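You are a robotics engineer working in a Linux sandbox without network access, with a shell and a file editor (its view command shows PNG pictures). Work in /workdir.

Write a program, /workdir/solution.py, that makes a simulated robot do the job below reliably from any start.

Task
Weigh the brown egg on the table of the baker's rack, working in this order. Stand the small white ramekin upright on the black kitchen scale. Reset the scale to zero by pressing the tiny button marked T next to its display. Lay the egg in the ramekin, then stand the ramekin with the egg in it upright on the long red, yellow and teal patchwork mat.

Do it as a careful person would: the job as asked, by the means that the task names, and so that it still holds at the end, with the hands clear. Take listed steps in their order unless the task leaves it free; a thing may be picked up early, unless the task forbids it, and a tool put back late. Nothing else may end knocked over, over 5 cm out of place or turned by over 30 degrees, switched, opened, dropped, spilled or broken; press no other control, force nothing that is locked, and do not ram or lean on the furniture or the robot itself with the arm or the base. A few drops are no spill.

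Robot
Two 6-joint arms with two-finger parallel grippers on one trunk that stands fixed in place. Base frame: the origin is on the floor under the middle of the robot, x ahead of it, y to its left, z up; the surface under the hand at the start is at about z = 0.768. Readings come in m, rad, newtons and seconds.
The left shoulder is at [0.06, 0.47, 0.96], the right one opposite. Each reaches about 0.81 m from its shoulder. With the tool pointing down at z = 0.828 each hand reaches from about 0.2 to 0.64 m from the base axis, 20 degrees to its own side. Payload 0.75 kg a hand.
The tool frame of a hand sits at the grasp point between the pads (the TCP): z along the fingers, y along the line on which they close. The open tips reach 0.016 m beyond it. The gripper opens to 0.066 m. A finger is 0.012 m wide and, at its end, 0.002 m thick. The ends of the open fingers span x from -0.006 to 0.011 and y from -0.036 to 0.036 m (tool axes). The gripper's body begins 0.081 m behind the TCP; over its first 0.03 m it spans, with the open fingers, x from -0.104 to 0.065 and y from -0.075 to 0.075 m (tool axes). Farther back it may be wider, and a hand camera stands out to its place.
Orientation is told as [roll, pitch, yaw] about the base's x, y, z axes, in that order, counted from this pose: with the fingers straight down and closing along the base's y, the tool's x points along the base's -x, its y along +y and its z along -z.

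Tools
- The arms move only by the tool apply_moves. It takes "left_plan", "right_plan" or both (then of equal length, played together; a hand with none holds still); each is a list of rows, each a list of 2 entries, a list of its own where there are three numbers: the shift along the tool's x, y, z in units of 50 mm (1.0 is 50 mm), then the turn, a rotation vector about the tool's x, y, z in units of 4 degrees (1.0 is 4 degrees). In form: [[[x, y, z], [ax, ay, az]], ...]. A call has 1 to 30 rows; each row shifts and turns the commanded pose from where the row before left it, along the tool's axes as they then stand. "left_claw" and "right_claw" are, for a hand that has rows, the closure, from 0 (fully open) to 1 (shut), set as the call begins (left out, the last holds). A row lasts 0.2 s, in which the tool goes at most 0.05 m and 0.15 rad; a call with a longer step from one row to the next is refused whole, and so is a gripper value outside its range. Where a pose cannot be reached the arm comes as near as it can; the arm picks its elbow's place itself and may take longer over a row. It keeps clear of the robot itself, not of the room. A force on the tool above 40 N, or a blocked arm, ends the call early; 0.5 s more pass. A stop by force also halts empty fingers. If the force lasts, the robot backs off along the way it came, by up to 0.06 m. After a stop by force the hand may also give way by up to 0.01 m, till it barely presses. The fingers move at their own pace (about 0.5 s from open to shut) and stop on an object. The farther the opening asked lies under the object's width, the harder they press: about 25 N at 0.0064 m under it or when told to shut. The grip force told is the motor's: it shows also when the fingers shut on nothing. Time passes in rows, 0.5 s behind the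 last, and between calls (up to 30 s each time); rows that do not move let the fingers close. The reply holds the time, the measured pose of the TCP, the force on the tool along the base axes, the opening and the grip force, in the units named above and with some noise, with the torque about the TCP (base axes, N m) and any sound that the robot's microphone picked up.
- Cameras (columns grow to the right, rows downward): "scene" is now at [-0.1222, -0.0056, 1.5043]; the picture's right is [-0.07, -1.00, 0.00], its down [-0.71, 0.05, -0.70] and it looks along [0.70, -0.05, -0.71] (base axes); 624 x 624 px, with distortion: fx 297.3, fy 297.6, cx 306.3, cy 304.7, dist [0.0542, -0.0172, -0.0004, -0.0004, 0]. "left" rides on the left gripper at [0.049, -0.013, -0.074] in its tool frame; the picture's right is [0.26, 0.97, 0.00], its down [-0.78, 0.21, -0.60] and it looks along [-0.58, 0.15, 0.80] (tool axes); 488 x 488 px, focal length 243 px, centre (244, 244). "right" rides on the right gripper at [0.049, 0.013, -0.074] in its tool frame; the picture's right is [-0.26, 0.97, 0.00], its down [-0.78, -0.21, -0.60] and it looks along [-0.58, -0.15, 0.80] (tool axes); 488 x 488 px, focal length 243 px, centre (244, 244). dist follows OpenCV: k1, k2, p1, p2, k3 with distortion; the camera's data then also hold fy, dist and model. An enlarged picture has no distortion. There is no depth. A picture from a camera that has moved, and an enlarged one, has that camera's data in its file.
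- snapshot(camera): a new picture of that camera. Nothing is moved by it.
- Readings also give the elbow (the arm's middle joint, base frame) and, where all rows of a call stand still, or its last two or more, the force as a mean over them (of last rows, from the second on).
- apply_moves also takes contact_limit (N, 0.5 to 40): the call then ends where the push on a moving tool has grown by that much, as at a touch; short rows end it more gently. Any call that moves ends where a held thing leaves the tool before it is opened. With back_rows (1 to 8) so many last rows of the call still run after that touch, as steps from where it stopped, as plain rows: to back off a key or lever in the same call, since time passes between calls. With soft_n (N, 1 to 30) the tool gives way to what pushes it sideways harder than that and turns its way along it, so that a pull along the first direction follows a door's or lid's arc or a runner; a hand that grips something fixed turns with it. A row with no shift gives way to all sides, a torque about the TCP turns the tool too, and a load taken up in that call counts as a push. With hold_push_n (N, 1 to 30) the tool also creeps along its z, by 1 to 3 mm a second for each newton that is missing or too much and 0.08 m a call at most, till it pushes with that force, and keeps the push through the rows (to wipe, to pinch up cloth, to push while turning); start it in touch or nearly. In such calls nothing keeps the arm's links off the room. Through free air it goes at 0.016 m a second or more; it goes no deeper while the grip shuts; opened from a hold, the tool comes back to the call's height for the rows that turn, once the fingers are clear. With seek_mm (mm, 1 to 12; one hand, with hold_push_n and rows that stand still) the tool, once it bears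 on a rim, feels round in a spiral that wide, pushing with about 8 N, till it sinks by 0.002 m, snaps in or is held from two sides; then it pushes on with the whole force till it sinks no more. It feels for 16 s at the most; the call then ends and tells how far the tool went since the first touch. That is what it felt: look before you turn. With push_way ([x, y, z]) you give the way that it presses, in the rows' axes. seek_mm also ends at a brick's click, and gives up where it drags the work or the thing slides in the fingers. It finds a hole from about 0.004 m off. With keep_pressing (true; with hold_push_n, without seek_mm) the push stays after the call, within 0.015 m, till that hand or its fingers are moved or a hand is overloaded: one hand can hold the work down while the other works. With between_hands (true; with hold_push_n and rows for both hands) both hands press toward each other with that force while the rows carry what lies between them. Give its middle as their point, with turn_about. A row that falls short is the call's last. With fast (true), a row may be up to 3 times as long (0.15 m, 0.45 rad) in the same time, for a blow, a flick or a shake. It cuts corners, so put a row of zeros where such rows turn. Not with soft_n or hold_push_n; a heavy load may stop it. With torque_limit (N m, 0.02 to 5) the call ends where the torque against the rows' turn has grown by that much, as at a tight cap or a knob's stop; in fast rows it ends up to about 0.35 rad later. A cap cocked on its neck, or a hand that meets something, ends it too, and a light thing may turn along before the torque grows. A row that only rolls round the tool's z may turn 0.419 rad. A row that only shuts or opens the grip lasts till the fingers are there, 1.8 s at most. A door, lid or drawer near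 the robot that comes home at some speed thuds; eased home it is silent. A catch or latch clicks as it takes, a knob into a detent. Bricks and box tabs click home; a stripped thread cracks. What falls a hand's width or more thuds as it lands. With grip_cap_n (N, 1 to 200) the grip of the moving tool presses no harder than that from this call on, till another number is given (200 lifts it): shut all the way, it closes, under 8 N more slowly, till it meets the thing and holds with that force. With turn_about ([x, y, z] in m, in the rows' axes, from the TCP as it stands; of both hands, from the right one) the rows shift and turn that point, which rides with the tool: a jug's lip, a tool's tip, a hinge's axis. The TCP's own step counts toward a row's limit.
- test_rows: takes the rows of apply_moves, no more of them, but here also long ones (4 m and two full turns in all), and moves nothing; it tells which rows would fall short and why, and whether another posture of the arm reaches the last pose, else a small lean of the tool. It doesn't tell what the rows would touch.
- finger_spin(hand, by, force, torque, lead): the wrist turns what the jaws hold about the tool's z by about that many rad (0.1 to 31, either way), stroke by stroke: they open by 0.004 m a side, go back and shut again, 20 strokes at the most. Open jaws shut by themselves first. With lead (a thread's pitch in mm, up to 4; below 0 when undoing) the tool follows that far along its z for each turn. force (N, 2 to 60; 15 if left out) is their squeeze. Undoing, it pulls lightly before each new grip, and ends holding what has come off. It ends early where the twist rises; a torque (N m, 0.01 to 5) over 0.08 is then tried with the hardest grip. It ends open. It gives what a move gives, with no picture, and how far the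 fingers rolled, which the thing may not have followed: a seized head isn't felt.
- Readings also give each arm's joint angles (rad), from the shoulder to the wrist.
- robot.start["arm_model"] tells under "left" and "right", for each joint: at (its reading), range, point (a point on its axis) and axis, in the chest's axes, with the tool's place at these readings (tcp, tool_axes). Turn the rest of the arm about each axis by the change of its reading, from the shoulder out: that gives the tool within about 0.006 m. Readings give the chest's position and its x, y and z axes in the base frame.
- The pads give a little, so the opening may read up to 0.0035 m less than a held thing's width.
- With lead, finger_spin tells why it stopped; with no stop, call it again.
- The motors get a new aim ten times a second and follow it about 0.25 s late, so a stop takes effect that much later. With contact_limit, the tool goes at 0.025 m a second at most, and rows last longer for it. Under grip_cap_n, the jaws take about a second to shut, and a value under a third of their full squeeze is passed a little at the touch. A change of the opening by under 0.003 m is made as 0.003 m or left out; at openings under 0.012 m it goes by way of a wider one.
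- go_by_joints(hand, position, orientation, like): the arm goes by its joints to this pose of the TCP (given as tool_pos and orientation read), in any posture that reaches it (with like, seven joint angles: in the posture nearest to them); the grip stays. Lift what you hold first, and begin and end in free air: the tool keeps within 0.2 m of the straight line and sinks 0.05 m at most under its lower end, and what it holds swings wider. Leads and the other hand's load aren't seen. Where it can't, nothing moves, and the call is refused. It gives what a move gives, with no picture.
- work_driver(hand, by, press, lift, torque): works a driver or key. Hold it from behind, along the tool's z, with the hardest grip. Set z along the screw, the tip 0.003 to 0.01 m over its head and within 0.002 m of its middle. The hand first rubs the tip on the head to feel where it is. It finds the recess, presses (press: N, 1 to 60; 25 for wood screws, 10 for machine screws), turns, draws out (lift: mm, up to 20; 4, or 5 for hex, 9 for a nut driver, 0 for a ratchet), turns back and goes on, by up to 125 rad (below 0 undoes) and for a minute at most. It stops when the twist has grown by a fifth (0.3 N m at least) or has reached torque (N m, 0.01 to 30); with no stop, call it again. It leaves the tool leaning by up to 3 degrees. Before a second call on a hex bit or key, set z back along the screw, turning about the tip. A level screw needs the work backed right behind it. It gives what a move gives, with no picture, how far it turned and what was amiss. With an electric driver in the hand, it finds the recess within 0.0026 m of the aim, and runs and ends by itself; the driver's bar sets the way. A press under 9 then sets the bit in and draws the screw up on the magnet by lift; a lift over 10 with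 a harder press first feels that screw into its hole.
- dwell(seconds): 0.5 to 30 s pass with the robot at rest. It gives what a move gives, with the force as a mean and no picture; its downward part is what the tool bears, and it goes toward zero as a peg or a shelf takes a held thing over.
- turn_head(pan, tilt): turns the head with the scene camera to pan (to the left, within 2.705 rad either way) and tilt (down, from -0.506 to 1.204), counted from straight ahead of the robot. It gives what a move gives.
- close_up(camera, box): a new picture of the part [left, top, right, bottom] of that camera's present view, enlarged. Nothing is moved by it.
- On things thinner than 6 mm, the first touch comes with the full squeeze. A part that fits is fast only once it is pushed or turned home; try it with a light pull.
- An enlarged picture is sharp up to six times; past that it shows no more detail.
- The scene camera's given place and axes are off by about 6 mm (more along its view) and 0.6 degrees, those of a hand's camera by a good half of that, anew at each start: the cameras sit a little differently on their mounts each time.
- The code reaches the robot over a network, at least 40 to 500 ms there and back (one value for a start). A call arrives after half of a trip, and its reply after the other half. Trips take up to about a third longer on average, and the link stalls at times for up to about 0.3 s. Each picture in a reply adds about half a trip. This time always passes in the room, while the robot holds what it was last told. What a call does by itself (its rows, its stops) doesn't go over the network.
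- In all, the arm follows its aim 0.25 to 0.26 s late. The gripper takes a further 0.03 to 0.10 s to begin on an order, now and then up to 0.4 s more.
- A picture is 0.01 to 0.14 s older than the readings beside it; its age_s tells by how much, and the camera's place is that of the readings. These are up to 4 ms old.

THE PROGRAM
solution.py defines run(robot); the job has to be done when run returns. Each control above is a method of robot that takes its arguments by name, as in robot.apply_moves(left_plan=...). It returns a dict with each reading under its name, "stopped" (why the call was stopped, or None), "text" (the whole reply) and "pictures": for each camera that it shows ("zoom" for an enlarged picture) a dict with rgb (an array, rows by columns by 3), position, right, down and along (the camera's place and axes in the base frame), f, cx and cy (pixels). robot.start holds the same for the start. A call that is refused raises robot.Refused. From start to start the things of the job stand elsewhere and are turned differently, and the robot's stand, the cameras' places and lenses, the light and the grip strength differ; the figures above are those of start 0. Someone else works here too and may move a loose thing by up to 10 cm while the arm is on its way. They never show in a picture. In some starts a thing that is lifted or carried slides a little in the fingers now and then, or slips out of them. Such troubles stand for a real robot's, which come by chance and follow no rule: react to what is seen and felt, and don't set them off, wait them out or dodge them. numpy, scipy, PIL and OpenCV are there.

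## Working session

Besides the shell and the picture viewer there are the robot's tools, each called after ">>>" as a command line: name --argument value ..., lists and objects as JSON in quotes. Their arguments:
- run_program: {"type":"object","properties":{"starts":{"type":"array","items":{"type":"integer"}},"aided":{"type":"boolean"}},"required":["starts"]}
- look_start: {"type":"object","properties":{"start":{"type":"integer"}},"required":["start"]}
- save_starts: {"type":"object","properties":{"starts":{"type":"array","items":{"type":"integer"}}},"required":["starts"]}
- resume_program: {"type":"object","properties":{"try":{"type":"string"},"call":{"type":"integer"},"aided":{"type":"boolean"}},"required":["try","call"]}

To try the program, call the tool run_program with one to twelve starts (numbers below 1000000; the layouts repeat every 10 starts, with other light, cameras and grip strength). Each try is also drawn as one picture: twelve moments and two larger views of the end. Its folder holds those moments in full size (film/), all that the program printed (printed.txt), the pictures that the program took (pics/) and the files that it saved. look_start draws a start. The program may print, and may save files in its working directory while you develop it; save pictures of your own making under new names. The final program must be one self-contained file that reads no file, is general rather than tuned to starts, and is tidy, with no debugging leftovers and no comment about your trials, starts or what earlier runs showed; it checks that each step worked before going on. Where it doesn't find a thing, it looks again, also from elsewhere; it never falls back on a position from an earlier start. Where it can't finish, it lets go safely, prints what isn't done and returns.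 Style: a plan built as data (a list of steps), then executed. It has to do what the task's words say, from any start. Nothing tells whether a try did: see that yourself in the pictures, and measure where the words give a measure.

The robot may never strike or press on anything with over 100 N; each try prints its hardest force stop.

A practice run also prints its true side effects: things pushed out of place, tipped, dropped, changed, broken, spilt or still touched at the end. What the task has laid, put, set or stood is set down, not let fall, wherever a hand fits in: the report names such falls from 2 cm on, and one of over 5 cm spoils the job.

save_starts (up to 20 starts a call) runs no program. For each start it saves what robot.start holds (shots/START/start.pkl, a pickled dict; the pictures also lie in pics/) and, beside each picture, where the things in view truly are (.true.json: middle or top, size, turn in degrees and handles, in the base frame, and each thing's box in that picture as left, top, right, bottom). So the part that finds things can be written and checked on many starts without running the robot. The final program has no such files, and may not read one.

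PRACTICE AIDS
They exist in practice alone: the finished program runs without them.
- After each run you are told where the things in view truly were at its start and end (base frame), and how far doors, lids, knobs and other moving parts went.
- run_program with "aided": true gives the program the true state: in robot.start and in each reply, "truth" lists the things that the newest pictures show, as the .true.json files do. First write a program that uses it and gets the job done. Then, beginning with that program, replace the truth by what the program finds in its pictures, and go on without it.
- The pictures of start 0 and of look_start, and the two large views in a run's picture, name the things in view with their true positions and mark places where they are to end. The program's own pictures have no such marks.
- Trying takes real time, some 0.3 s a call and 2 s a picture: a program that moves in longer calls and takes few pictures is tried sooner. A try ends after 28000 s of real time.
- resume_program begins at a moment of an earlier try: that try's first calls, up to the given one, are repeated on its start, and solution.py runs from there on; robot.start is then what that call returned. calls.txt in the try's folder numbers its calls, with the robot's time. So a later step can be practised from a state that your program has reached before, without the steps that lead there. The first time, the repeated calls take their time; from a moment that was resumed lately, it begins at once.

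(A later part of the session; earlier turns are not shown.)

```bash
cd /workdir; cat src/3_arm.py src/4_scene.py
```

```text
# ---------------------------------------------------------------------------- moving

def finger(opening, side):
    """Points on the outside of one finger, in the tool's axes."""
    return np.array([[x, side * (opening / 2 + y), TIP[2] - back]
                     for back in (0, 0.004, 0.008, 0.012, 0.016, 0.022, 0.035, 0.05)
                     for x in (-0.003 - 0.336 * back, TIP[0], 0.007 + 0.206 * back)
                     for y in (0.05 * back, 0.0014 + 0.43 * back)])


def knuckle(opening, side):
    profile = [(-0.02, -0.035), (0.024, -0.037), (0.031, -0.045), (0.031, -0.06), (0.02, -0.081), (-0.03, -0.081)]
    return np.array([[x, side * (opening / 2 + y), z] for x, z in profile for y in (0.004, 0.027)])


GRIPPER_BODY = np.vstack([grid([-0.03, 0.03], np.linspace(-0.075, 0.075, 5), [-0.081, -0.11]),
                          grid([0.065], [-0.028, 0.002], [-0.074, -0.095]),
                          grid([-0.104, -0.06], [-0.022, 0.022], [-0.09, -0.14]),
                          grid([-0.035, 0.035], [-0.035, 0.035], [-0.16, -0.23])])


def gripper(opening):
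    parts = [part(opening, side) for part in (finger, knuckle) for side in (-1, 1)]
    return np.vstack(parts + [GRIPPER_BODY])


class Arm:
    """An arm whose soft joints trail their command and read a little wrong.

    A joint sticks until its command is ahead by some play, so the commands lead the path.
    error holds the offsets of the six joints and a shift, from the read pose to the true one.
    """
    play = np.array([2.7, 22, 6.5, 2.5, 3.7, 3.5]) / 1000

    def __init__(self, robot, side):
        self.robot, self.side, self.reply = robot, side, robot.start
        model = robot.start["arm_model"][side]
        points = np.array(model["point"] + [model["tcp"]]) + robot.start["chest position"]
        self.shoulder = points[1]
        self.upper, self.fore, self.hand = length(points[[3, 5, 7]] - points[[1, 3, 5]])
        self.error = np.zeros(9)
        self.bias = np.zeros(6)
        self.command = self.reading = self.read(robot.start)
        self.shoulder_end = self.joints(self.reading)[1] + model["range"][1][1] - model["at"][1]

    def read(self, reply):
        angles = Rotation.from_euler("xyz", reply[self.side + "_orientation"])
        return Pose(np.array(reply[self.side + "_tool_pos"]), angles.as_matrix() @ pointing(0, 0))

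    def place(self, joints):
        waist, shoulder, elbow = joints[:3]
        upper = turn(waist * Z) @ turn(shoulder * Y)
        fore = upper @ turn(elbow * Y)
        hand = fore @ turn(joints[3] * Z) @ turn(joints[4] * Y) @ turn(joints[5] * Z)
        links = self.upper * upper + self.fore * fore + self.hand * hand
        return Pose(self.shoulder + links[:, 2], hand)

    def joints(self, pose):
        wrist = pose.p - self.hand * pose.R[:, 2] - self.shoulder
        cosine = (wrist @ wrist - self.upper ** 2 - self.fore ** 2) / (2 * self.upper * self.fore)
        elbow = np.arccos(np.clip(cosine, -1, 1))
        shoulder = (np.arctan2(length(wrist[:2]), wrist[2])
                    - np.arctan2(self.fore * np.sin(elbow), self.upper + self.fore * np.cos(elbow)))
        hand = (turn(heading(wrist) * Z) @ turn((shoulder + elbow) * Y)).T @ pose.R
        return np.array([heading(wrist), shoulder, elbow, heading(hand[:, 2]),
                         np.arccos(np.clip(hand[2, 2], -1, 1)), np.arctan2(hand[2, 1], -hand[2, 0])])

    def true_pose(self, error):
        return self.place(self.joints(self.reading) + error[:6]).shifted(error[6:])

    def joints_for(self, pose):
        """What the joints will read when the tool truly stands at the pose."""
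        return self.joints(pose.shifted(-self.error[6:])) - self.error[:6]

    @property
    def pose(self):
        return self.true_pose(self.error)

    @property
    def opening(self):
        return self.reply[self.side + "_gripper_width"]

    def strain(self, pose):
        """A cost that soars as the elbow or the wrist straightens or a joint nears its end."""
        _, shoulder, elbow, roll, pitch, spin = self.joints_for(pose)
        room = np.maximum([self.shoulder_end + 0.01 - shoulder, elbow, pitch], 0.002)
        return (np.sum((np.array([0.05, 0.75, 0.4]) / room) ** [2, 4, 4])
                + (pitch / 1.9) ** 8 + (roll / 1.9) ** 8 + (spin / 2.3) ** 8)

    def sag(self, joints):
        """How far the joints rest from their command when friction holds nothing."""
        _, shoulder, elbow, _, pitch, _ = joints
        return self.bias + [0, 0.005 + 0.027 * np.sin(shoulder), 0.0075, 0,
                            0.0036 * np.sin(shoulder + elbow + pitch), 0]

    def send(self, commands, opening=None, **options):
        """Run the commanded poses as rows. A call that ends early raises Trouble."""
        rows = []
        for command in commands:
            for pose in between(self.command, command, 0.048, 0.145):
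                step = self.command.inverse() @ pose
                rows.append([(step.p / 0.05).tolist(), (turn_vector(step.R) / (4 * DEG)).tolist()])
                self.command = pose
        if opening is not None:
            options[self.side + "_claw"] = float(np.clip(1 - opening / OPEN, 0, 1))
        for first in range(0, len(rows), 30):
            self.reply = self.robot.apply_moves(**{self.side + "_plan": rows[first:first + 30]}, **options)
            self.reading = self.read(self.reply)
            reason = self.reply["stopped"] or next((key for key in self.reply if "out of reach" in key), None)
            if reason:
                joints = self.joints(self.reading)
                self.command = self.place(joints - self.sag(joints))
                raise Trouble(f"the {self.side} arm stopped: {reason}")

    def follow(self, path, opening=None, learn=True):
        """Go along a path of true poses, and come to rest with the joints amid their play."""
        joints = self.joints(self.reading)
        lead = self.joints(self.command) - joints + self.sag(joints)
        commands = []
        for pose in path:
            step = self.joints_for(pose) - joints
            joints = joints + step
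            lead = np.clip(lead + step * self.play / 0.0012, -self.play, self.play)
            commands.append(self.place(joints - self.sag(joints) + lead))
        self.send(commands + commands[-1:] * 3 + [self.place(joints - self.sag(joints))], opening)
        if learn:
            miss = np.clip(self.joints(self.reading) - joints, -0.006, 0.006)
            self.bias += 0.35 * miss * (abs(lead) == self.play)

    def go(self, goal, step=0.02, opening=None, learn=True):
        self.follow(between(self.pose, goal, step, 5 * step), opening, learn)

    def settle(self, goal, tolerance, step=0.02, opening=None):
        """Go to the goal, and mend what is left over."""
        self.go(goal, step, opening)
        for _ in range(4):
            if length(self.pose.p - goal.p) < tolerance:
                return
            self.go(Pose(goal.p, self.pose.R), 0.004)
        if length(self.pose.p - goal.p) > tolerance + 0.004:
            raise Trouble("the hand doesn't get to its place")

    def realign(self):
        """Set the commanded pose outright, in free air; at first and after a stop it is only guessed."""
        angles = Rotation.from_matrix(self.command.R @ pointing(0, 0).T).as_euler("xyz")
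        self.reply = self.robot.go_by_joints(hand=self.side, position=self.command.p.tolist(),
                                             orientation=angles.tolist(),
                                             like=list(self.reply[self.side + "_joint angles"]))
        self.reading = self.read(self.reply)
        self.bias[:] = 0
        if self.reply["stopped"]:
            raise Trouble(f"the {self.side} arm stopped: {self.reply['stopped']}")

    def grip(self, opening, force=200):
        """Move the fingers alone, and return the opening that they come to."""
        self.send([self.command], opening, grip_cap_n=force)
        return self.opening


# ---------------------------------------------------------------------------- keeping track

def spread(shift, height, tilt, yaw):
    return np.array([shift, shift, height, tilt, tilt, yaw])


JOINT_SPREAD = np.array([0.5, 0.5, 0.5, 2.0, 2.0, 2.0]) * DEG
HAND_SPREAD = np.r_[JOINT_SPREAD, 0.015, 0.012, 0.004]
TABLE_AREA = grid(np.arange(0.2, 0.9, 0.004), np.arange(-0.55, 0.55, 0.004))


def finger_edges(opening):
    """Points along the edges of both fingertips, and the way that each edge runs."""
    points, ways = [], []
    for side in (-1, 1):
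        front, back = (np.array([x, side * opening / 2, TIP[2]]) for x in (0.007, -0.0029))
        for start, way in [(front, back - front), (back, 0.02 * np.array([-0.336, side * 0.087, -1])),
                           (front + side * 0.0014 * Y, 0.02 * np.array([0.206, side * 0.429, -1]))]:
            points += [start + share * way for share in np.linspace(0.15, 0.85, 12)]
            ways += [unit(way)] * 12
    return np.array(points), np.array(ways)


class Scene:
    """Where the things are. One Kalman filter joins their poses and the hand's error.

    A held thing has the pose grip in the tool's axes; an egg in the ramekin has the pose
    nested in the ramekin's.
    """

    def __init__(self, robot, arm):
        self.robot, self.arm = robot, arm
        self.scale, self.ramekin, self.egg = self.things = [Scale(), Ramekin(), Egg()]
        self.mat, self.rack = Mat(), Rack()
        self.held = self.grip = self.nested = self.head = None
        self.told_mount = self.mount = (arm.reading.inverse()
                                        @ View.told_pose(robot.start["pictures"][arm.side]))
        self.doubt = np.diag(np.r_[HAND_SPREAD, np.ones(18)] ** 2)
        self.looked_from = arm.joints(arm.reading)

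    def slot(self, thing):
        first = 9 + 6 * self.things.index(thing)
        return slice(first, first + 6)

    def others(self, thing):
        return [other for other in (self.ramekin, self.egg) if other is not thing and other.pose]

    @property
    def missing(self):
        return [thing for thing in [self.mat, self.rack] + self.things if not thing.pose]

    def carry_along(self):
        if self.held:
            self.held.pose = self.arm.pose @ self.grip
        if self.nested and self.ramekin.pose:
            self.egg.pose = self.ramekin.pose @ self.nested

    def relocate(self, thing, pose, shift):
        """Take a new pose for a thing, good to about shift, and forget what was known of it."""
        thing.pose, slot = pose, self.slot(thing)
        tilt, yaw = {self.scale: (0.003, 0.05), self.ramekin: (0.003, 0.001), self.egg: (0.02, 0.2)}[thing]
        self.doubt[slot] = self.doubt[:, slot] = 0
        self.doubt[slot, slot] = np.diag(spread(shift, 0.0005, tilt, yaw) ** 2)
        self.carry_along()

    def distrust_hand(self):
        self.doubt[:9, :9] += np.diag((HAND_SPREAD / 2) ** 2)

    # What stands on what.

    def floors(self, thing):
        """The heights at which a thing may rest, highest first, each with a test of the place."""
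        floors = [(TABLE_Z, lambda point: True)]
        if thing is not self.scale:
            if self.mat.pose:
                floors.append((self.mat.rests_at, lambda point: self.mat.margin(point) > -RAMEKIN_R))
            if self.scale.pose:
                floors.append((self.scale.rests_at, lambda point: self.scale.margin(point) > 0))
        if thing is self.egg and self.ramekin.pose:
            floors.append((self.ramekin.pose.p[2] + NEST[2] - EGG_B, self.over_ramekin))
        return [(height + thing.rests_at - TABLE_Z, test) for height, test in floors[::-1]]

    def over_ramekin(self, point):
        return length(flat(point - self.ramekin.pose.p)) < 0.015

    def rested(self, thing, pose, eye=None):
        """The pose at which the thing rests on something: right below, or as seen from the eye."""
        eye = pose.p + Z if eye is None else eye
        for height, test in self.floors(thing):
            point = eye + (pose.p - eye) * (height - eye[2]) / (pose.p[2] - eye[2])
            if test(point):
                return Pose(point, turn(pose.yaw * Z))

    def release(self):
        """Note that the held thing has come to rest right below the hand."""
        self.carry_along()
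        thing, self.held = self.held, None
        if thing is self.egg and self.over_ramekin(thing.pose.p):
            self.nested = Pose(NEST, self.ramekin.pose.R.T @ thing.pose.R)
        self.relocate(thing, self.rested(thing, thing.pose), 0.004)

    # The head camera.

    def aim_head(self, pan):
        self.robot.turn_head(pan=pan, tilt=0.85)
        self.head = View(self.robot.snapshot(camera="scene")["pictures"]["scene"])

    def head_view(self, point, zoom):
        size = np.array(self.head.free.shape[::-1])
        half = size.min() / zoom / 2
        centre = np.clip(self.head.pixels(point), half, size - half)
        box = np.r_[centre - half, centre + half].round().astype(int).tolist()
        return View(self.robot.close_up(camera="scene", box=box)["pictures"]["zoom"])

    def find_furniture(self, view, things):
        for thing in things:
            sighting = thing.find(view)
            thing.pose = sighting.pose if sighting else thing.pose

    def survey(self):
        """Find the things anew. The scale, the ramekin or the egg has no pose afterwards if it isn't seen."""
        self.find_furniture(self.head_view(np.array([0.52, 0, TABLE_Z]), 1.8), [self.mat, self.rack])
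        view_at = lru_cache()(lambda y: self.head_view(np.array([0.5, y, TABLE_Z]), 3.1))
        for thing in self.things:
            if thing is self.egg and self.ramekin.pose and self.check_nest(self.head_view(self.ramekin.pose.p, 6)):
                break
            if not any(self.confirm(thing, view) or self.search(thing, view)
                       for view in map(view_at, (0.12, -0.25, 0.4))):
                thing.pose = None

    def check_nest(self, view):
        """Whether the egg is in the ramekin."""
        if self.ramekin.looks_filled(view):
            self.nested = self.nested or Pose(NEST, turn(np.pi / 2 * Y))
            self.carry_along()
        elif self.nested:
            self.nested = self.egg.pose = None
        return self.nested

    def confirm(self, thing, view):
        """Whether the thing is still where it was thought to be."""
        if not thing.pose:
            return False
        others, slot = self.others(thing), self.slot(thing)
        sighting = thing.refine(view, thing.pose, spread(0.006, 0.006, 0.01, 0.1), others)
        self.doubt[slot, slot] += np.diag(spread(0.002, 0, 0, 0.01) ** 2)
        return (thing.credible(view, sighting, others) and sighting.support > 0.7
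                and length(sighting.pose.p - thing.pose.p) < 0.008)

    def search(self, thing, view, shift=0.005):
        """Look for the thing all over the table."""
        area = TABLE_AREA
        if self.rack.pose:
            area = area[self.rack.distance(np.c_[area, np.full(len(area), TABLE_Z + 0.02)]) > 0]
        sighting = thing.search(view, area, self.others(thing) if thing is self.egg else ())
        if sighting:
            self.relocate(thing, self.rested(thing, sighting.pose, view.camera.p), shift)
        return sighting

    def display_reads_zero(self):
        """True or False, or None if the display can't be read."""
        view = self.head_view(self.scale.pose.p, 6)
        sighting = self.scale.track(view, 0.02, spread(0.02, 0.001, 0.001, 0.1))
        return sighting and self.scale.reads_zero(view, sighting.pose)

    # The hand camera.

    def hand_picture(self, box=None):
        side = self.arm.side
        picture = (self.robot.close_up(camera=side, box=box)["pictures"]["zoom"] if box
                   else self.robot.snapshot(camera=side)["pictures"][side])
        self.arm.reading = View.told_pose(picture) @ self.told_mount.inverse()
        return picture

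    def calibrate(self):
        """Fit the camera's place on the gripper to the open fingertips, dark against a light ground."""
        view = View(self.hand_picture([110, 70, 370, 330]), self.told_mount)
        points, ways = finger_edges(OPEN)
        middles = np.repeat([finger(OPEN, side).mean(0) for side in (-1, 1)], len(points) // 2, 0)
        change = np.zeros(6)
        for reach in (36, 24, 14, 8, 4, 3):
            camera = self.told_mount.nudged(change)
            pixels = view.pixels(points, camera)
            normals = unit(view.pixels(points + 0.001 * ways, camera) - pixels)[:, ::-1] * [1, -1]
            normals *= np.sign(np.sum(normals * (view.pixels(middles, camera) - pixels), 1))[:, None]
            pixels, found = find_edges(view, pixels, normals, reach, ANY_LIGHT)
            edges = Edges(points[found], pixels[found], normals[found])

            def misses(values):
                return edges.misses(view, Pose(np.zeros(3)), self.told_mount.nudged(values))

            change, _ = robust_fit(misses, change, np.diag(9 / spread(0.004, 0.004, 0.007, 0.007) ** 2), reach / 3)
        if np.sum(abs(misses(change)) < 1.5) < 0.6 * len(points):
            return False
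        self.mount = self.told_mount.nudged(change)
        return True

    def hand_view(self):
        view = View(self.hand_picture(), self.mount)
        for side, part in product((-1, 1), (finger, knuckle)):
            view.cover(part(self.arm.opening, side))
        view.camera = self.arm.pose @ self.mount
        self.carry_along()
        return view

    def search_by_hand(self):
        view = self.hand_view()
        self.find_furniture(view, [thing for thing in (self.mat, self.rack) if not thing.pose])
        for thing in self.things:
            if not thing.pose and self.search(thing, view, 0.02) and thing is self.ramekin:
                self.check_nest(view)

    def look(self, reach=0.035):
        """Take a picture with the hand camera, learn from it, and return the things that it shows."""
        view = self.hand_view()
        joints = self.arm.joints(self.arm.reading)
        drift = min(0.03 + 0.4 * length(joints - self.looked_from), 0.5) * np.r_[JOINT_SPREAD, [0.003] * 3]
        self.doubt[:9, :9] += np.diag(drift ** 2)
        self.looked_from = joints
        seen = [self.held] if self.held and self.check_grip(view) else []
        for thing in self.things:
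            if thing is not self.held and not (thing is self.egg and self.nested) and self.locate(thing, view, reach):
                seen.append(thing)
                view.camera = self.arm.pose @ self.mount
        return seen

    def check_grip(self, view):
        sighting = self.held.track(view, 0.012, spread(0.006, 0.006, 0.15, 0.15), self.others(self.held))
        if sighting:
            self.grip = self.arm.pose.inverse() @ sighting.pose
            self.carry_along()
        return sighting

    def locate(self, thing, view, reach):
        turns = np.sqrt(np.diag(self.doubt)[self.slot(thing)][3:] + 0.04 ** 2)
        sighting = thing.track(view, reach, np.r_[[0.02] * 3, turns], self.others(thing))
        if not sighting:
            return False
        if sighting.pose.R[:, 0] @ thing.pose.R[:, 0] < 0:
            thing.pose = Pose(thing.pose.p, thing.pose.R @ turn(np.pi * Z))
        if not self.fuse(thing, view, sighting.pose):
            self.relocate(thing, self.rested(thing, sighting.pose), 0.03)
            return self.fuse(thing, view, sighting.pose)
        return True

    def fuse(self, thing, view, seen):
        """Correct the hand and the things by one sighting, unless that would be too big a surprise."""
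        slot = self.slot(thing)
        points, normals = thing.outline(view, seen)
        clear = thing.unhidden(view, seen(points), self.others(thing))
        edges = Edges(points[clear], view.pixels(seen(points[clear])), normals[clear])

        def misses(values):
            camera = self.arm.true_pose(self.arm.error + values[:9]) @ self.mount
            return edges.misses(view, thing.pose.nudged(values[slot]), camera) / 3

        information = np.linalg.inv(self.doubt)
        change, known = robust_fit(misses, np.zeros(len(information)), information, 1000)
        if change @ information @ change > 25:
            return False
        self.doubt = np.linalg.inv(known)
        self.arm.error += change[:9]
        for each in self.things:
            each.pose = each.pose and each.pose.nudged(change[self.slot(each)])
        self.carry_along()
        return True

    # Room to move.

    def crowding(self, points, berth, spared=()):
        """A cost that soars as a cloud of points comes nearer than berth to anything."""
        spared = [*spared, self.held]
        if self.nested and self.ramekin in spared:
            spared.append(self.egg)
        ground = TABLE_Z + MAT_H * (self.mat.margin(points) > -RAMEKIN_R if self.mat.pose else 0)
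        gaps = [points[..., 2] - ground] + ([self.rack.distance(points) - 0.006] if self.rack.pose else [])
        gaps += [thing.distance(points) for thing in self.things if thing.pose and thing not in spared]
        return sum((berth / np.maximum(gap.min(-1), 0.001)) ** 3 for gap in gaps)

    def effort(self, pose, opening, spared=()):
        """The cost of working at a pose, with room to rise from it."""
        points = pose(np.vstack([gripper(opening), GRIPPER_BODY + 0.035 * pose.R[2]]))
        return self.arm.strain(pose) + self.crowding(points, 0.009, spared)

    def route(self, goal, berth):
        """The easiest of some paths to the goal, each rising just enough to keep a berth."""
        start = self.arm.pose
        shape = np.vstack([gripper(self.arm.opening)] + ([self.grip(self.held.hull[::5])] if self.held else []))
        middle, lifts = start.toward(goal, 0.5), np.arange(0, 0.1, 0.004)
        dip = min(start.p[2], goal.p[2]) - middle.p[2]
        routes = []
        for detour in np.vstack([np.zeros(3), dip * Z, circle(0.06, dip, 6), circle(0.13, dip, 6)]):
            via = middle.shifted(detour)
            path = [start] + between(start, via, 0.018, 0.12) + between(via, goal, 0.018, 0.12)
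            costs = np.array([self.crowding(pose(shape) + lifts[:, None, None] * Z, berth) for pose in path])
            least = lifts[(costs + 2 * lifts / berth).argmin(1)]
            apart = abs(np.subtract.outer(*[np.arange(len(path))] * 2))
            rise = (least - 0.012 * apart).max(1)
            path = [pose.shifted(height * Z) for pose, height in zip(path, rise)]
            worst = max(self.arm.strain(pose) + self.crowding(pose(shape), berth / 2) for pose in path[1:])
            routes.append((worst + 100 * rise.max() + 15 * length(flat(detour)), path))
            if routes[-1][0] < 1.5 + self.arm.strain(start) + self.arm.strain(goal):
                break
        cost, path = min(routes, key=lambda route: route[0])
        if cost > 200:
            raise Trouble("there is no free way")
        return between(start, path[0], 0.01, 0.1) + path[1:-1] + between(path[-1], goal, 0.01, 0.1)
```

```bash
cd /workdir; cat src/5_job.py src/6_plan.py
```

```text
# ---------------------------------------------------------------------------- doing

PARKING = {"left": Pose(np.array([0.25, 0.33, 0.99]), pointing(-30 * DEG, 0)),
           "right": Pose(np.array([0.25, -0.42, 1.02]), pointing(0, 0))}
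FINGERTIP_VIEWS = [Pose(np.array([0.225, y, 0.99]), pointing(0, tilt * DEG))
                   for y, tilt in [(0.1, -26), (0.04, -22), (0.16, -30)]]
LOOKOUTS = [Pose(np.array([0.33, y, 0.93]), pointing(azimuth * DEG, 0))
            for y, azimuth in [(0.25, 0), (0.1, 0), (-0.05, -20)]]
WALL_R = (RAMEKIN_R + RAMEKIN_INNER_R) / 2
EGG_HOLD = TIP - 0.007 * Z
EGG_FORCE = 10
EGG_SKEW = 25 * DEG


def cheapest(options, what):
    """The choice of the cheapest (cost, choice) pair, unless even that one is too hard."""
    cost, choice = min(options, key=lambda option: option[0], default=(np.inf, None))
    if cost > 150:
        raise Trouble(f"there is no way to {what}")
    return choice


def holding(axes, point, at):
    """The tool pose with these axes that brings a point of the tool to a place."""
    return Pose(at - axes @ point, axes)


class Job:
    def __init__(self, robot):
        self.arm, self.spare = Arm(robot, "left"), Arm(robot, "right")
        self.scene = Scene(robot, self.arm)
        self.scale, self.ramekin, self.egg = self.scene.things
        self.prepared = False
        self.taken_from = None
        self.tried_walls = []
        self.presses = 0
        self.tared = self.weighed = False

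    def prepare(self):
        self.spare.go(PARKING["right"], 0.035)
        self.arm.realign()
        for pose in FINGERTIP_VIEWS:
            self.arm.go(pose, 0.035, OPEN)
            if self.scene.calibrate():
                break
        self.arm.go(PARKING["left"], 0.035)
        self.scene.aim_head(0.0)
        self.prepared = True

    # How far the job has got.

    def take_stock(self):
        """Find everything, if need be from other places, and read the scale."""
        scene = self.scene
        scene.survey()
        for pan in (0.3, -0.3, 0.0):
            if scene.missing:
                scene.aim_head(pan)
                scene.survey()
        if scene.missing:
            for pose in LOOKOUTS:
                if scene.missing:
                    self.travel(pose, OPEN)
                    scene.search_by_hand()
            self.park()
        if scene.missing:
            raise Trouble(f"the {scene.missing[0].name} isn't found")
        if self.ramekin_on_scale() and self.presses and not self.weighed:
            zero = scene.display_reads_zero()
            if scene.nested:
                self.weighed = self.tared and zero is False
            else:
                self.tared = zero is True

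    def ramekin_on_scale(self):
        spot = self.scale.pose.local(self.ramekin.pose.p) - PAN
        return self.weighed or abs(spot[:2]).max() < PAN_HALF - RAMEKIN_R

    def scale_tared(self):
        return self.tared

    def egg_weighed(self):
        return self.weighed and self.scene.nested

    def ramekin_on_mat(self):
        return self.scene.mat.margin(self.ramekin.pose.p) > 0.005

    # Moves that all steps share.

    def outward(self, point):
        return heading(point - self.arm.shoulder)

    def travel(self, goal, opening=None):
        self.arm.follow(self.scene.route(goal, 0.011 if self.scene.held else 0.02), opening)

    def park(self):
        self.travel(PARKING["left"])

    def see(self, thing):
        """Look at a thing with the hand camera, and return how far it is from where it was thought.

        A full hand follows a thing that has been moved; an empty one leaves it to a new survey.
        """
        scene = self.scene
        place, before = thing.pose.p, self.arm.pose.local(thing.pose.p)
        seen = thing in scene.look() or (scene.held and thing in scene.look(0.12))
        if not seen or (not scene.held and length(thing.pose.p - place) > 0.02):
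            raise Trouble(f"the {thing.name} isn't where it was")
        return length(self.arm.pose.local(thing.pose.p) - before)

    def close_in(self, thing, choose, opening, height):
        """Bring the hand to a height above the pose that choose gives, and return that pose."""
        for _ in range(3):
            goal = choose()
            self.travel(goal.shifted(0.02 * Z - 0.055 * goal.R[:, 2]), OPEN)
            self.see(thing)
            goal = choose()
            offset = goal.p - thing.pose.p
            self.arm.settle(goal.shifted(height * Z), 0.003, opening=opening)
            if self.see(thing) < 0.008:
                return Pose(thing.pose.p + offset, goal.R)
            self.arm.go(self.arm.pose.shifted(0.02 * Z))
        raise Trouble(f"the {thing.name} doesn't stay put")

    def take(self, thing, force, widths):
        """Shut the fingers, lift a little, and make sure that the thing came along."""
        arm, scene = self.arm, self.scene
        self.taken_from = thing.pose
        arm.grip(0, force)
        scene.held, scene.grip = thing, arm.pose.inverse() @ thing.pose
        if widths[0] < arm.opening < widths[1]:
            arm.settle(arm.pose.shifted(0.014 * Z), 0.004, 0.005)
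        if not widths[0] < arm.opening < widths[1]:
            self.let_go()
            raise Trouble(f"the {thing.name} isn't in the fingers")
        scene.look()

    def let_go(self, slack=0.007):
        """Open no wider than needed, sparing an egg beside the finger, and draw the hand up."""
        arm, scene = self.arm, self.scene
        beside_egg = scene.held is self.ramekin and scene.nested
        goal = arm.pose.shifted(0.002 * self.off_wall(arm.pose) if beside_egg else 0)
        scene.release()
        arm.go(goal, opening=np.clip(arm.opening + slack, 0.015, OPEN), learn=False)
        arm.go(goal.shifted(0.03 * Z), 0.006)

    def placings(self, grip, places, spared):
        """Ways to bring a held thing to any of the (cost, point) places, keeping its lean to the tool."""
        level = grip.inverse()
        azimuth = heading(np.cross(level.R[:, 1], Z))
        for (cost, point), swing in product(places, np.arange(-45, 46, 15) * DEG):
            pose = Pose(point, turn((self.outward(point) + swing - azimuth) * Z)) @ level
            yield cost + swing ** 2 + self.scene.effort(pose, 0.02, spared), pose

    # After trouble.

    def put_down(self, where_it_was):
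        """Set down what is held, where it was taken or else right below."""
        arm, scene, thing = self.arm, self.scene, self.scene.held
        if where_it_was:
            self.travel((self.taken_from @ scene.grip.inverse()).shifted(0.014 * Z))
        scene.carry_along()
        drop = thing.pose.p - scene.rested(thing, thing.pose).p
        arm.go(arm.pose.shifted(-drop - 0.002 * Z), 0.004, learn=False)
        self.let_go()

    def withdraw(self):
        """Draw the hand back from the rack without a plan, as when there seems to be no free way."""
        pose = self.arm.pose
        clear = pose.shifted(np.clip(TABLE_Z + 0.1 - pose.p[2], 0, 0.03) * Z)
        self.arm.go(clear, 0.008, learn=False)
        self.arm.go(clear.shifted(0.06 * unit(flat(self.arm.shoulder - pose.p))), 0.015, learn=False)

    def recover(self, refused):
        """Get the hand empty and parked."""
        arm, scene = self.arm, self.scene
        scene.distrust_hand()
        for attempt in range(4):
            try:
                if scene.held and arm.grip(0, EGG_FORCE if scene.held is self.egg else 200) < 0.003:
                    self.let_go()
                if scene.held:
                    self.put_down(where_it_was=attempt == 0)
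                if attempt or arm.pose.p[2] < TABLE_Z + 0.07:
                    self.withdraw()
                self.park()
                arm.realign()
                return
            except (Trouble, refused) as trouble:
                print("While making room:", trouble)

    # The ramekin.

    def pan_places(self):
        spots = np.vstack([np.zeros(3), circle(0.015, count=4)])
        return [(60 * length(spot), self.scale.pose(PAN + spot)) for spot in spots]

    def mat_places(self):
        mat = self.scene.mat
        spots = mat.pose(grid(np.arange(-0.19, 0.2, 0.01), [-0.012, 0, 0.012], [0]))
        spots = spots[np.argsort(length(spots - self.arm.shoulder))[:18]]
        return [((0.028 / max(mat.margin(spot), 0.001)) ** 4, spot) for spot in spots]

    def rim_grasp(self, azimuth, tilt, side, depth):
        axes = pointing(azimuth, tilt)
        wall = self.ramekin.pose.p + side * WALL_R * axes[:, 1] + (RAMEKIN_H - depth / 2) * Z
        return holding(axes, TIP - depth / 2 / np.cos(tilt) * Z, wall)

    def off_wall(self, pose):
        """The way along the closing line that leads out of the ramekin."""
        return unit((pose.p - self.ramekin.pose.p) @ pose.R[:, 1] * pose.R[:, 1])

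    def choose_rim_grasp(self, places, depth):
        """A grasp of the wall that suits the places too; with the egg inside, beside the egg."""
        ramekin, options = self.ramekin, []
        for tilt, side in product(np.arange(0, 46, 5) * DEG, (-1, 1)):
            grip = self.rim_grasp(0, tilt, side, depth).inverse() @ Pose(ramekin.pose.p)
            later = min(cost for cost, _ in self.placings(grip, places, [ramekin]))
            for swing in np.arange(-100, 101, 10) * DEG:
                pose = self.rim_grasp(self.outward(ramekin.pose.p) + swing, tilt, side, depth)
                cost = later + swing ** 2 / 2 + 2 * tilt ** 2 + self.scene.effort(pose, 0.03, [ramekin])
                if self.scene.nested:
                    gap = self.egg.distance(pose(finger(0.012, -side))).min()
                    cost += (max(0.002 - gap, 0) / 0.0012) ** 2
                    cost += sum(6 * max(self.off_wall(pose) @ wall, 0) ** 12 for wall in self.tried_walls)
                options.append((cost, pose))
        return cheapest(options, "take the ramekin")

    def take_ramekin(self, places):
        arm, scene, ramekin = self.arm, self.scene, self.ramekin
        depth, opening, tolerance = (0.009, 0.016, 0.001) if scene.nested else (0.018, 0.032, 0.003)
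        grasp = self.close_in(ramekin, lambda: self.choose_rim_grasp(places(self), depth), opening, 0.032)
        arm.settle(grasp.shifted((depth + 0.006) * Z), tolerance, 0.004)
        if scene.nested:
            self.tried_walls.append(self.off_wall(grasp))
        arm.go(grasp, 0.003, learn=False)
        self.take(ramekin, 200, (0.003, 0.014))
        if scene.grip.local(TIP)[2] > RAMEKIN_H - 0.0035:
            raise Trouble("the fingers have too little of the rim")

    def stand_ramekin(self, places):
        arm, scene = self.arm, self.scene

        def choose():
            return cheapest(self.placings(scene.grip, places(self), []), "stand the ramekin there")

        self.travel(choose().shifted(0.014 * Z))
        scene.look()
        goal = choose()
        arm.settle(goal.shifted(0.008 * Z), 0.003, 0.01)
        arm.go(goal.shifted(-0.004 * Z), 0.003, learn=False)
        self.let_go(0.007 if scene.nested else 0.02)

    # The button.

    def choose_press(self):
        button = self.scale.pose(BUTTON)
        options = []
        for swing, tilt in product(np.arange(-60, 61, 15) * DEG, np.arange(0, 31, 5) * DEG):
            pose = holding(pointing(self.outward(button) + swing, tilt), TIP, button)
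            options.append((swing ** 2 + 8 * tilt ** 2 + self.scene.effort(pose, 0, [self.scale]), pose))
        return cheapest(options, "press the button")

    def press_tare(self):
        arm = self.arm
        touch = self.close_in(self.scale, self.choose_press, 0.05, 0.02)
        arm.grip(0)
        arm.settle(touch.shifted(0.006 * Z), 0.0012, 0.005)
        self.presses += 1
        arm.go(touch.shifted(-0.011 * min(self.presses, 4) * Z), 0.003, learn=False)
        arm.go(touch.shifted(0.025 * Z), 0.008, learn=False)

    # The egg.

    def egg_releases(self, grip):
        """Ways to hold the egg in the ramekin's mouth. It is as long as that is wide, so it must slant."""
        nest = self.ramekin.pose.p + NEST
        for swing, tilt in product(np.arange(-45, 46, 15) * DEG, np.arange(-20, 46, 5) * DEG):
            pose = holding(pointing(self.outward(nest) + swing, tilt), grip.p, nest)
            slant = np.arcsin(abs((pose @ grip).R[2, 0]))
            cost = ((slant - 45 * DEG) / (8 * DEG)) ** 2 + 4 * swing ** 2 + 2 * tilt ** 2
            yield cost + self.scene.effort(pose, 0.05, [self.ramekin, self.egg]), pose

    def choose_egg_grasp(self):
        """Across the egg's waist if that can be reached, else askew, in order to fetch it nearer."""
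        egg, options = self.egg, []
        far = length(egg.pose.p - self.arm.shoulder) > 0.74
        for tilt in (np.arange(40, 61, 2.5) if far else np.arange(0, 61, 5)) * DEG:
            grip = holding(pointing(0, tilt), EGG_HOLD, np.zeros(3)).inverse()
            later = min(cost for cost, _ in self.egg_releases(grip))
            for skew, short in product(np.arange(-180, 180, 7.5) * DEG, (0, 0.003, 0.006) if far else (0,)):
                if abs(wrap(egg.pose.yaw + skew - self.outward(egg.pose.p))) < 100 * DEG:
                    askew, stagger = abs(wrap(skew, np.pi)), abs(np.sin(2 * skew))
                    hold = EGG_HOLD + (short - 0.004 * stagger * np.sin(tilt)) * Z + short / 2 * X
                    pose = holding(pointing(egg.pose.yaw + skew, tilt), hold, egg.pose.p)
                    cost = 8 * stagger ** 2 + (short / 0.0015) ** 2 + (later if askew < EGG_SKEW else 20)
                    options.append((cost + 2 * tilt ** 2 + self.scene.effort(pose, OPEN, [egg]), pose))
        return cheapest(options, "take the egg")

    def take_egg(self):
        for _ in range(3):
            grasp = self.close_in(self.egg, self.choose_egg_grasp, OPEN, 0.025)
            self.arm.settle(grasp, 0.002, 0.005)
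            self.scene.look()
            self.take(self.egg, EGG_FORCE, (0.034, 0.061))
            if self.arm.opening < 2 * EGG_B + 0.004:
                return
            self.fetch_egg()
        raise Trouble("the egg can't be taken by its waist")

    def choose_egg_berth(self):
        """A free place on the table where the egg will lie end-on to the arm."""
        scene, grip, options = self.scene, self.scene.grip, []
        level = turn(-self.egg.pose.yaw * Z) @ self.arm.pose.R
        level = turn(np.cross((level @ grip.R)[:, 0], X)) @ level
        spots = np.c_[TABLE_AREA, np.full(len(TABLE_AREA), self.egg.rests_at)][::7]
        room = np.min([scene.rack.table_margin(spots), scene.rack.distance(spots) - 0.02,
                       -self.scale.margin(spots), -scene.mat.margin(spots) - RAMEKIN_R + 0.02], 0)
        costs = ((0.05 / np.maximum(room, 0.001)) ** 4 + ((length(spots - self.arm.shoulder) - 0.63) / 0.03) ** 2
                 + 10 * length(spots - self.egg.pose.p))
        for i, swing, end, roll in product(np.argsort(costs)[:40:4], np.arange(-45, 46, 15) * DEG, (0, np.pi),
                                           np.arange(-30, 31, 15) * DEG):
            axes = turn((self.outward(spots[i]) + swing + end) * Z) @ turn(roll * X) @ level
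            pose = holding(axes, grip.p, spots[i])
            options.append((costs[i] + 8 * swing ** 2 + roll ** 2 + scene.effort(pose, OPEN), pose))
        return cheapest(options, "lay the egg down nearer")

    def fetch_egg(self):
        goal = self.choose_egg_berth()
        self.travel(goal.shifted(0.012 * Z))
        self.arm.go(goal.shifted(-0.002 * Z), 0.003, learn=False)
        self.let_go(0.02)

    def egg_over_ramekin(self, axes):
        """The pose with the held egg over the ramekin's middle, as low as the fingers fit in."""
        pose = holding(axes, self.scene.grip.p, self.ramekin.pose.p + NEST)
        fingers = pose(np.vstack([finger(self.arm.opening + 0.006, side) for side in (-1, 1)]))
        heights = np.arange(0.002, 0.03, 0.001)
        gaps = self.ramekin.distance(fingers + heights[:, None, None] * Z).min(1)
        return pose.shifted(heights[np.argmax(gaps > 0)] * Z)

    def choose_egg_release(self):
        return cheapest(self.egg_releases(self.scene.grip), "lay the egg in the ramekin")

    def lay_egg(self):
        arm = self.arm
        for _ in range(3):
            axes = self.choose_egg_release().R
            self.travel(self.egg_over_ramekin(axes).shifted(0.032 * Z))
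            if self.see(self.ramekin) < 0.015:
                break
        arm.settle(self.egg_over_ramekin(axes).shifted(0.022 * Z), 0.0015, 0.008)
        self.see(self.ramekin)
        arm.settle(self.egg_over_ramekin(axes), 0.002, 0.003)
        self.scene.look()
        self.let_go()


# ---------------------------------------------------------------------------- the plan

class Step(NamedTuple):
    words: str
    actions: list
    done: Callable


PLAN = [
    Step("stand the ramekin on the scale",
         [(Job.take_ramekin, Job.pan_places), (Job.stand_ramekin, Job.pan_places)], Job.ramekin_on_scale),
    Step("reset the scale to zero",
         [(Job.press_tare,)], Job.scale_tared),
    Step("lay the egg in the ramekin",
         [(Job.take_egg,), (Job.lay_egg,)], Job.egg_weighed),
    Step("stand the ramekin with the egg on the mat",
         [(Job.take_ramekin, Job.mat_places), (Job.stand_ramekin, Job.mat_places)], Job.ramekin_on_mat),
]
ROUNDS = 14


def run(robot):
    """Look, do the first step that isn't done, and look again, until all are done."""
    job = Job(robot)
    undone = PLAN
    for rounds_left in reversed(range(ROUNDS)):
        try:
            if not job.prepared:
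                job.prepare()
            job.take_stock()
            undone = list(dropwhile(lambda step: step.done(job), PLAN))
            if not undone or not rounds_left:
                break
            print("Next:", undone[0].words)
            for action, *arguments in undone[0].actions:
                action(job, *arguments)
            job.park()
        except (Trouble, robot.Refused) as trouble:
            print("Trouble:", trouble)
            job.recover(robot.Refused)
    print("Not done: " + "; ".join(step.words for step in undone) if undone else "All steps are done.")
```

```bash
cd /workdir; for f in dev/trace.py dev/run2.py dev/log.py dev/truth.py dev/looks.py dev/tr.sh dev/mkset.py dev/settest.py dev/plancheck.py build.sh; do echo "--- $f"; cat $f; done; ls runs sets; ls runs/012_start9
```

```text
--- dev/trace.py
np.set_printoptions(suppress=True, linewidth=200, precision=1)
def _wrap(cls, name, after):
    f = getattr(cls, name)
    def g(self, *a, **k):
        t0 = time.process_time()
        r = f(self, *a, **k); after(self, r, time.process_time() - t0, *a, **k); return r
    setattr(cls, name, g)
def _n(robot): return robot.i if isinstance(robot, Replay) else len(robot.log) - 1
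_out = open('trace.txt', 'w')
def say(*a): print(*a, file=_out, flush=True)
def _follow(s, r, dt, path, *a, **k):
    g = path[-1]
    say(_n(s.robot), s.side[0], 'move', len(path), g.p * 1000, 'miss', (s.pose.p - g.p) * 1000, 'q', ((s.joints(s.reading) - s.joints_for(g)) * 1000).round(), 'F', s.reply[s.side + '_force'], 'w', s.opening, 't', s.reply['time'])
_wrap(Arm, 'follow', _follow)
_wrap(Arm, 'grip', lambda s, r, dt, *a: say(_n(s.robot), 'grip', a, r, s.reply['left_finger_force']))
def _show(t): return f"{t.name} {t.pose.p * 1000} y{t.pose.yaw / DEG:.0f} t{np.arccos(np.clip(t.pose.R[2, 2], -1, 1)) / DEG:.0f}" if t.pose else t.name + ' none'
_wrap(Scene, 'look', lambda s, r, dt, *a: say(_n(s.robot), f'look {dt:.1f}s', [_show(t) for t in r], 'e', s.arm.error[:6] / DEG, s.arm.error[6:] * 1000, (s.grip.p * 1000, round(s.grip.local(TIP)[2] * 1000, 1)) if s.held else ''))
_wrap(Scene, 'survey', lambda s, r, dt, *a: say(_n(s.robot), f'survey {dt:.1f}s', [_show(t) for t in s.things + [s.mat, s.rack]]))
_wrap(Scene, 'calibrate', lambda s, r, dt: say(_n(s.robot), 'calibrate', r, (s.mount.p - s.told_mount.p) * 1000))
_wrap(Scene, 'display_reads_zero', lambda s, r, dt: say(_n(s.robot), 'zero?', r))
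_wrap(Scene, 'route', lambda s, r, dt, g, b: say(f'  route {dt:.1f}s top', round(max(p.p[2] for p in r), 3)))
def _pose(s, r, dt, *a):
    say(f'  choose {dt:.1f}s az', round(heading(np.cross(r.R[:, 1], Z)) / DEG), 'tilt', round(np.arccos(-r.R[2, 2]) / DEG), 'q', s.arm.joints_for(r).round(2).tolist())
for _name in [n for n in dir(Job) if n.startswith('choose')]: _wrap(Job, _name, _pose)
_wrap(Ramekin, 'looks_filled', lambda s, r, dt, v: say('  filled', r, [round(float(np.median(tones(v.colours(v.pixels(s.pose(p))))[1])), 2) for p in (circle(0.009, NEST[2] + 0.01), s.rim)]))
--- dev/run2.py
_run = run
import builtins
def print(*a, **k):
    builtins.print(*a, **k)
    if 'file' not in k: builtins.print('##', *a, file=_out, flush=True)
def run(robot):
    if not isinstance(robot, Replay): robot = Logged(robot)
    try: _run(robot)
    finally:
        if isinstance(robot, Logged): robot.save()
--- dev/log.py


# ---- development only
import pickle, time
class Logged:
    def __init__(s, robot):
        s._r = robot; s.start = robot.start; s.Refused = robot.Refused; s.log = [('start', None, robot.start)]
    def __getattr__(s, name):
        def call(**k):
            r = getattr(s._r, name)(**k); s.log.append((name, k, r)); return r
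        return call
    def save(s):
        pickle.dump(s.log, open('log.pkl', 'wb'))
class Replay:
    class Refused(Exception): pass
    class End(BaseException): pass
    def __init__(s, run):
        s.log = pickle.load(open(run + '/log.pkl', 'rb')); s.start = s.log[0][2]; s.i = 0
    def __getattr__(s, name):
        def call(**k):
            s.i += 1
            if s.i >= len(s.log) or s.log[s.i][0] != name: raise Replay.End(f'{s.i} {name}')
            return s.log[s.i][2]
        return call
--- dev/truth.py
import sys,pickle
L=pickle.load(open(sys.argv[1]+'/log.pkl','rb')); a,b=int(sys.argv[2]),int(sys.argv[3])
for i in range(a,min(b+1,len(L))):
    r=L[i][2]; t=[(t['name'][:3],t['centre'],t['yaw'],t['tilt']) for t in r.get('truth',[]) if t['name'] in('ramekin','hen egg')]
    extra=[f'{k}: {v}' for k,v in r.items() if 'sound' in k or 'heard' in k or (k=='stopped' and v)]
    if (t and r.get('pictures')) or extra: print(i,L[i][0],t if r.get('pictures') else '',*extra)
--- dev/looks.py
# usage: looks.py run out.png cols size call... : replay, and draw the beliefs after the looks at these calls
import sys
exec(open('/workdir/dev/vis.py').read())
RUN,OUT,COLS,SIZE=sys.argv[1:5]; CALLS=[int(a) for a in sys.argv[5:]]
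exec(open(RUN+'/solution.py').read().replace("open('trace.txt', 'w')","open('/tmp/trace.txt','w')"))
print=lambda *a,**k: None
ims=[]; _hv=Scene.hand_view; _lk=Scene.look
def hv(s):
    s._v=_hv(s); return s._v
def lk(s,*a):
    r=_lk(s,*a)
    if s.robot.i in CALLS:
        v=s._v; v.camera=s.arm.pose@s.mount
        im=draw(v,[(t,t.pose,(0,255,0) if t in r else (255,0,255)) for t in s.things if t.pose and v.depth(t.pose.p)>0.02])
        cv2.putText(im,str(s.robot.i),(5,20),0,.7,(255,255,0),2)
        f=f'/tmp/l{len(ims)}.png'; Image.fromarray(im).save(f); ims.append(f)
        if s.robot.i==max(CALLS): raise Replay.End()
    return r
Scene.hand_view=hv; Scene.look=lk
try: run(Replay(RUN))
except Replay.End: pass
import subprocess; subprocess.run(['python3','/workdir/dev/mont.py',OUT,COLS,SIZE]+ims)
--- dev/tr.sh
#!/bin/sh
# compact trace: tr.sh run [from-call]
awk -v from=${2:-0} '{ if ($1 ~ /^[0-9]+$/) n=$1; if (n+0>=from) print }' $1/trace.txt | grep -v '  route' | sed -E "s/ +/ /g; s/\[ /[/g; s/ \]/]/g; s/ q \[[^]]*\] F/ F/; s/array//g; s/'//g; s/ l move [0-9]+//; s/, mat .*//; s/ t [0-9.]+$//" | cut -c1-${3:-200}
--- dev/mkset.py
# dump every hand look of the runs: picture, camera belief, things before, grips, truth
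import sys,os
exec(open('/workdir/dev/vis.py').read())
import numpy as np
for RUN in sys.argv[1:]:
    G={}; rec=[]
    exec(open(RUN+'/solution.py').read().replace("open('trace.txt', 'w')","open('/tmp/trace.txt','w')"),G)
    G['print']=lambda *a,**k: None
    Scene=G['Scene']; _hv=Scene.hand_view
    def hv(s):
        v=_hv(s); s.carry_along(); r=s.robot.log[s.robot.i][2]
        rec.append(dict(run=RUN[5:],i=s.robot.i,pic=r['pictures']['left'],free=np.packbits(v.free),camera=tuple(v.camera),tool=tuple(s.arm.pose),
            things={t.name:tuple(t.pose) for t in s.things if t.pose},held=[t.name for t in s.grips],truth={t['name']:t for t in r.get('truth',[])}))
        return v
    Scene.hand_view=hv
    try: G['run'](G['Replay'](RUN))
    except G['Replay'].End as e: print('ended',e)
    pickle.dump(rec,open('sets/'+RUN[5:]+'.pkl','wb')); print(RUN,len(rec))
--- dev/settest.py
import sys
exec(open('/workdir/dev/vis.py').read())
import numpy as np
def load(d):
    G={}; exec(''.join(open(f).read() for f in sorted(glob.glob(d+'/*.py'))),G); return G
def setup(G,r):
    P=G['Pose']; v=G['View'](r['pic'],P(*r['camera'])); v.free=np.unpackbits(r['free'])[:v.free.size].reshape(v.free.shape)
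    T={t.name:t for t in (G['Scale'](),G['Ramekin'](),G['Egg']())}
    for n,p in r['things'].items(): T[n].pose=P(*p)
    return v,T
TN={'egg':'hen egg','ramekin':'ramekin','scale':'kitchen scale'}
--- dev/plancheck.py
exec(open('/workdir/dev/vis.py').read()); exec(load_src())
np.set_printoptions(suppress=True,linewidth=200,precision=2)
_ch=cheapest
def cheapest(o,w):
    o=list(o); global last; last=min(c for c,_ in o); return min(o,key=lambda x:x[0])[1]
def d(job,p): return f"c{last:.0f} az{heading(np.cross(p.R[:,1],Z))/DEG:.0f} t{np.arcsin(p.R[:,2]@np.cross(p.R[:,1],Z))/DEG:.0f} q{job.arm.joints(p)[1:]}"
for s in range(10):
    class R: start=pickle.load(open(f'/workdir/shots/{s}/start.pkl','rb'))
    T={t['name']:t for t in json.load(open(f'/workdir/shots/{s}/pics/000_scene.true.json'))['things']}
    job=Job(R); sc=job.scene; c=np.array(T['kitchen scale']['centre']); off=flat(c-[.52,.26,0])
    sc.scale.pose=Pose(c+[-.0865,0,.009]); sc.ramekin.pose=Pose(np.array(T['ramekin']['centre'])-.017*Z); sc.egg.pose=Pose(np.array(T['hen egg']['centre']),turn(T['hen egg']['yaw']*DEG*Z))
    sc.mat.pose=Pose(np.array([.481,-.183,.775])+off,turn(np.pi/2*Z)); sc.rack.pose=Pose(np.array([.586,.045,.77])+off)
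    t0=time.time(); g=job.choose_rim_grasp(job.pan_places(),.018); print(s,'ram',d(job,g))
    sc.ramekin.pose=Pose(sc.scale.pose(PAN)); 
    for _ in range(2):
        g=job.choose_egg_grasp(); skew=wrap(heading(np.cross(g.R[:,1],Z))-sc.egg.pose.yaw,np.pi)/DEG; print('  egg',d(job,g),'skew',round(skew))
        job.arm.reading=g; sc.grips={sc.egg:g.inverse()@sc.egg.pose}
        if abs(skew)<25: break
        g=job.choose_egg_berth(); sc.egg.pose=g@sc.grips[sc.egg]; sc.grips={}; print('  berth',d(job,g),sc.egg.pose.p)
    g=job.choose_egg_release(); sc.egg.pose=g@sc.grips[sc.egg]; print('  rel',d(job,g),'slant',round(np.arcsin(sc.egg.pose.R[2,0])/DEG)); sc.grips={}
    sc.egg.pose=Pose(sc.egg.pose.p,turn(sc.egg.pose.yaw*Z)@turn(-np.sign(sc.egg.pose.R[2,0])*.4*Y))
    g=job.choose_rim_grasp(job.mat_places(),.009); gap=min(sc.egg.distance(g(finger(.01,k))).min() for k in(-1,1)); print('  ram2',d(job,g),'gap',round(gap*1000,1))
    grip=g.inverse()@sc.ramekin.pose; p=cheapest(job.placings(grip,job.mat_places(),[sc.ramekin,sc.egg]),''); print('  mat',d(job,p),'margin',round(float(sc.mat.margin(p(grip.p)))*1000),round(time.time()-t0,1))
--- build.sh
#!/bin/sh
# usage: build.sh [dev run file]
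cd /workdir
if [ -n "$1" ]; then cat src/*.py dev/log.py "$1" > solution.py; else cat src/*.py > solution.py; fi
python3 -m py_compile solution.py
runs:
002_start0
003_start6
003_start8
004_start0
004_start13
004_start27
004_start5
006_start0
007_start0
007_start8
008_start0
009_start0
010_start0
010_start6
011_start0
011_start6
012_start4
012_start6
012_start9

sets:
011_start0.pkl
011_start6.pkl
calls.txt
film
film.png
log.pkl
pics
printed.txt
solution.py
trace.txt
```

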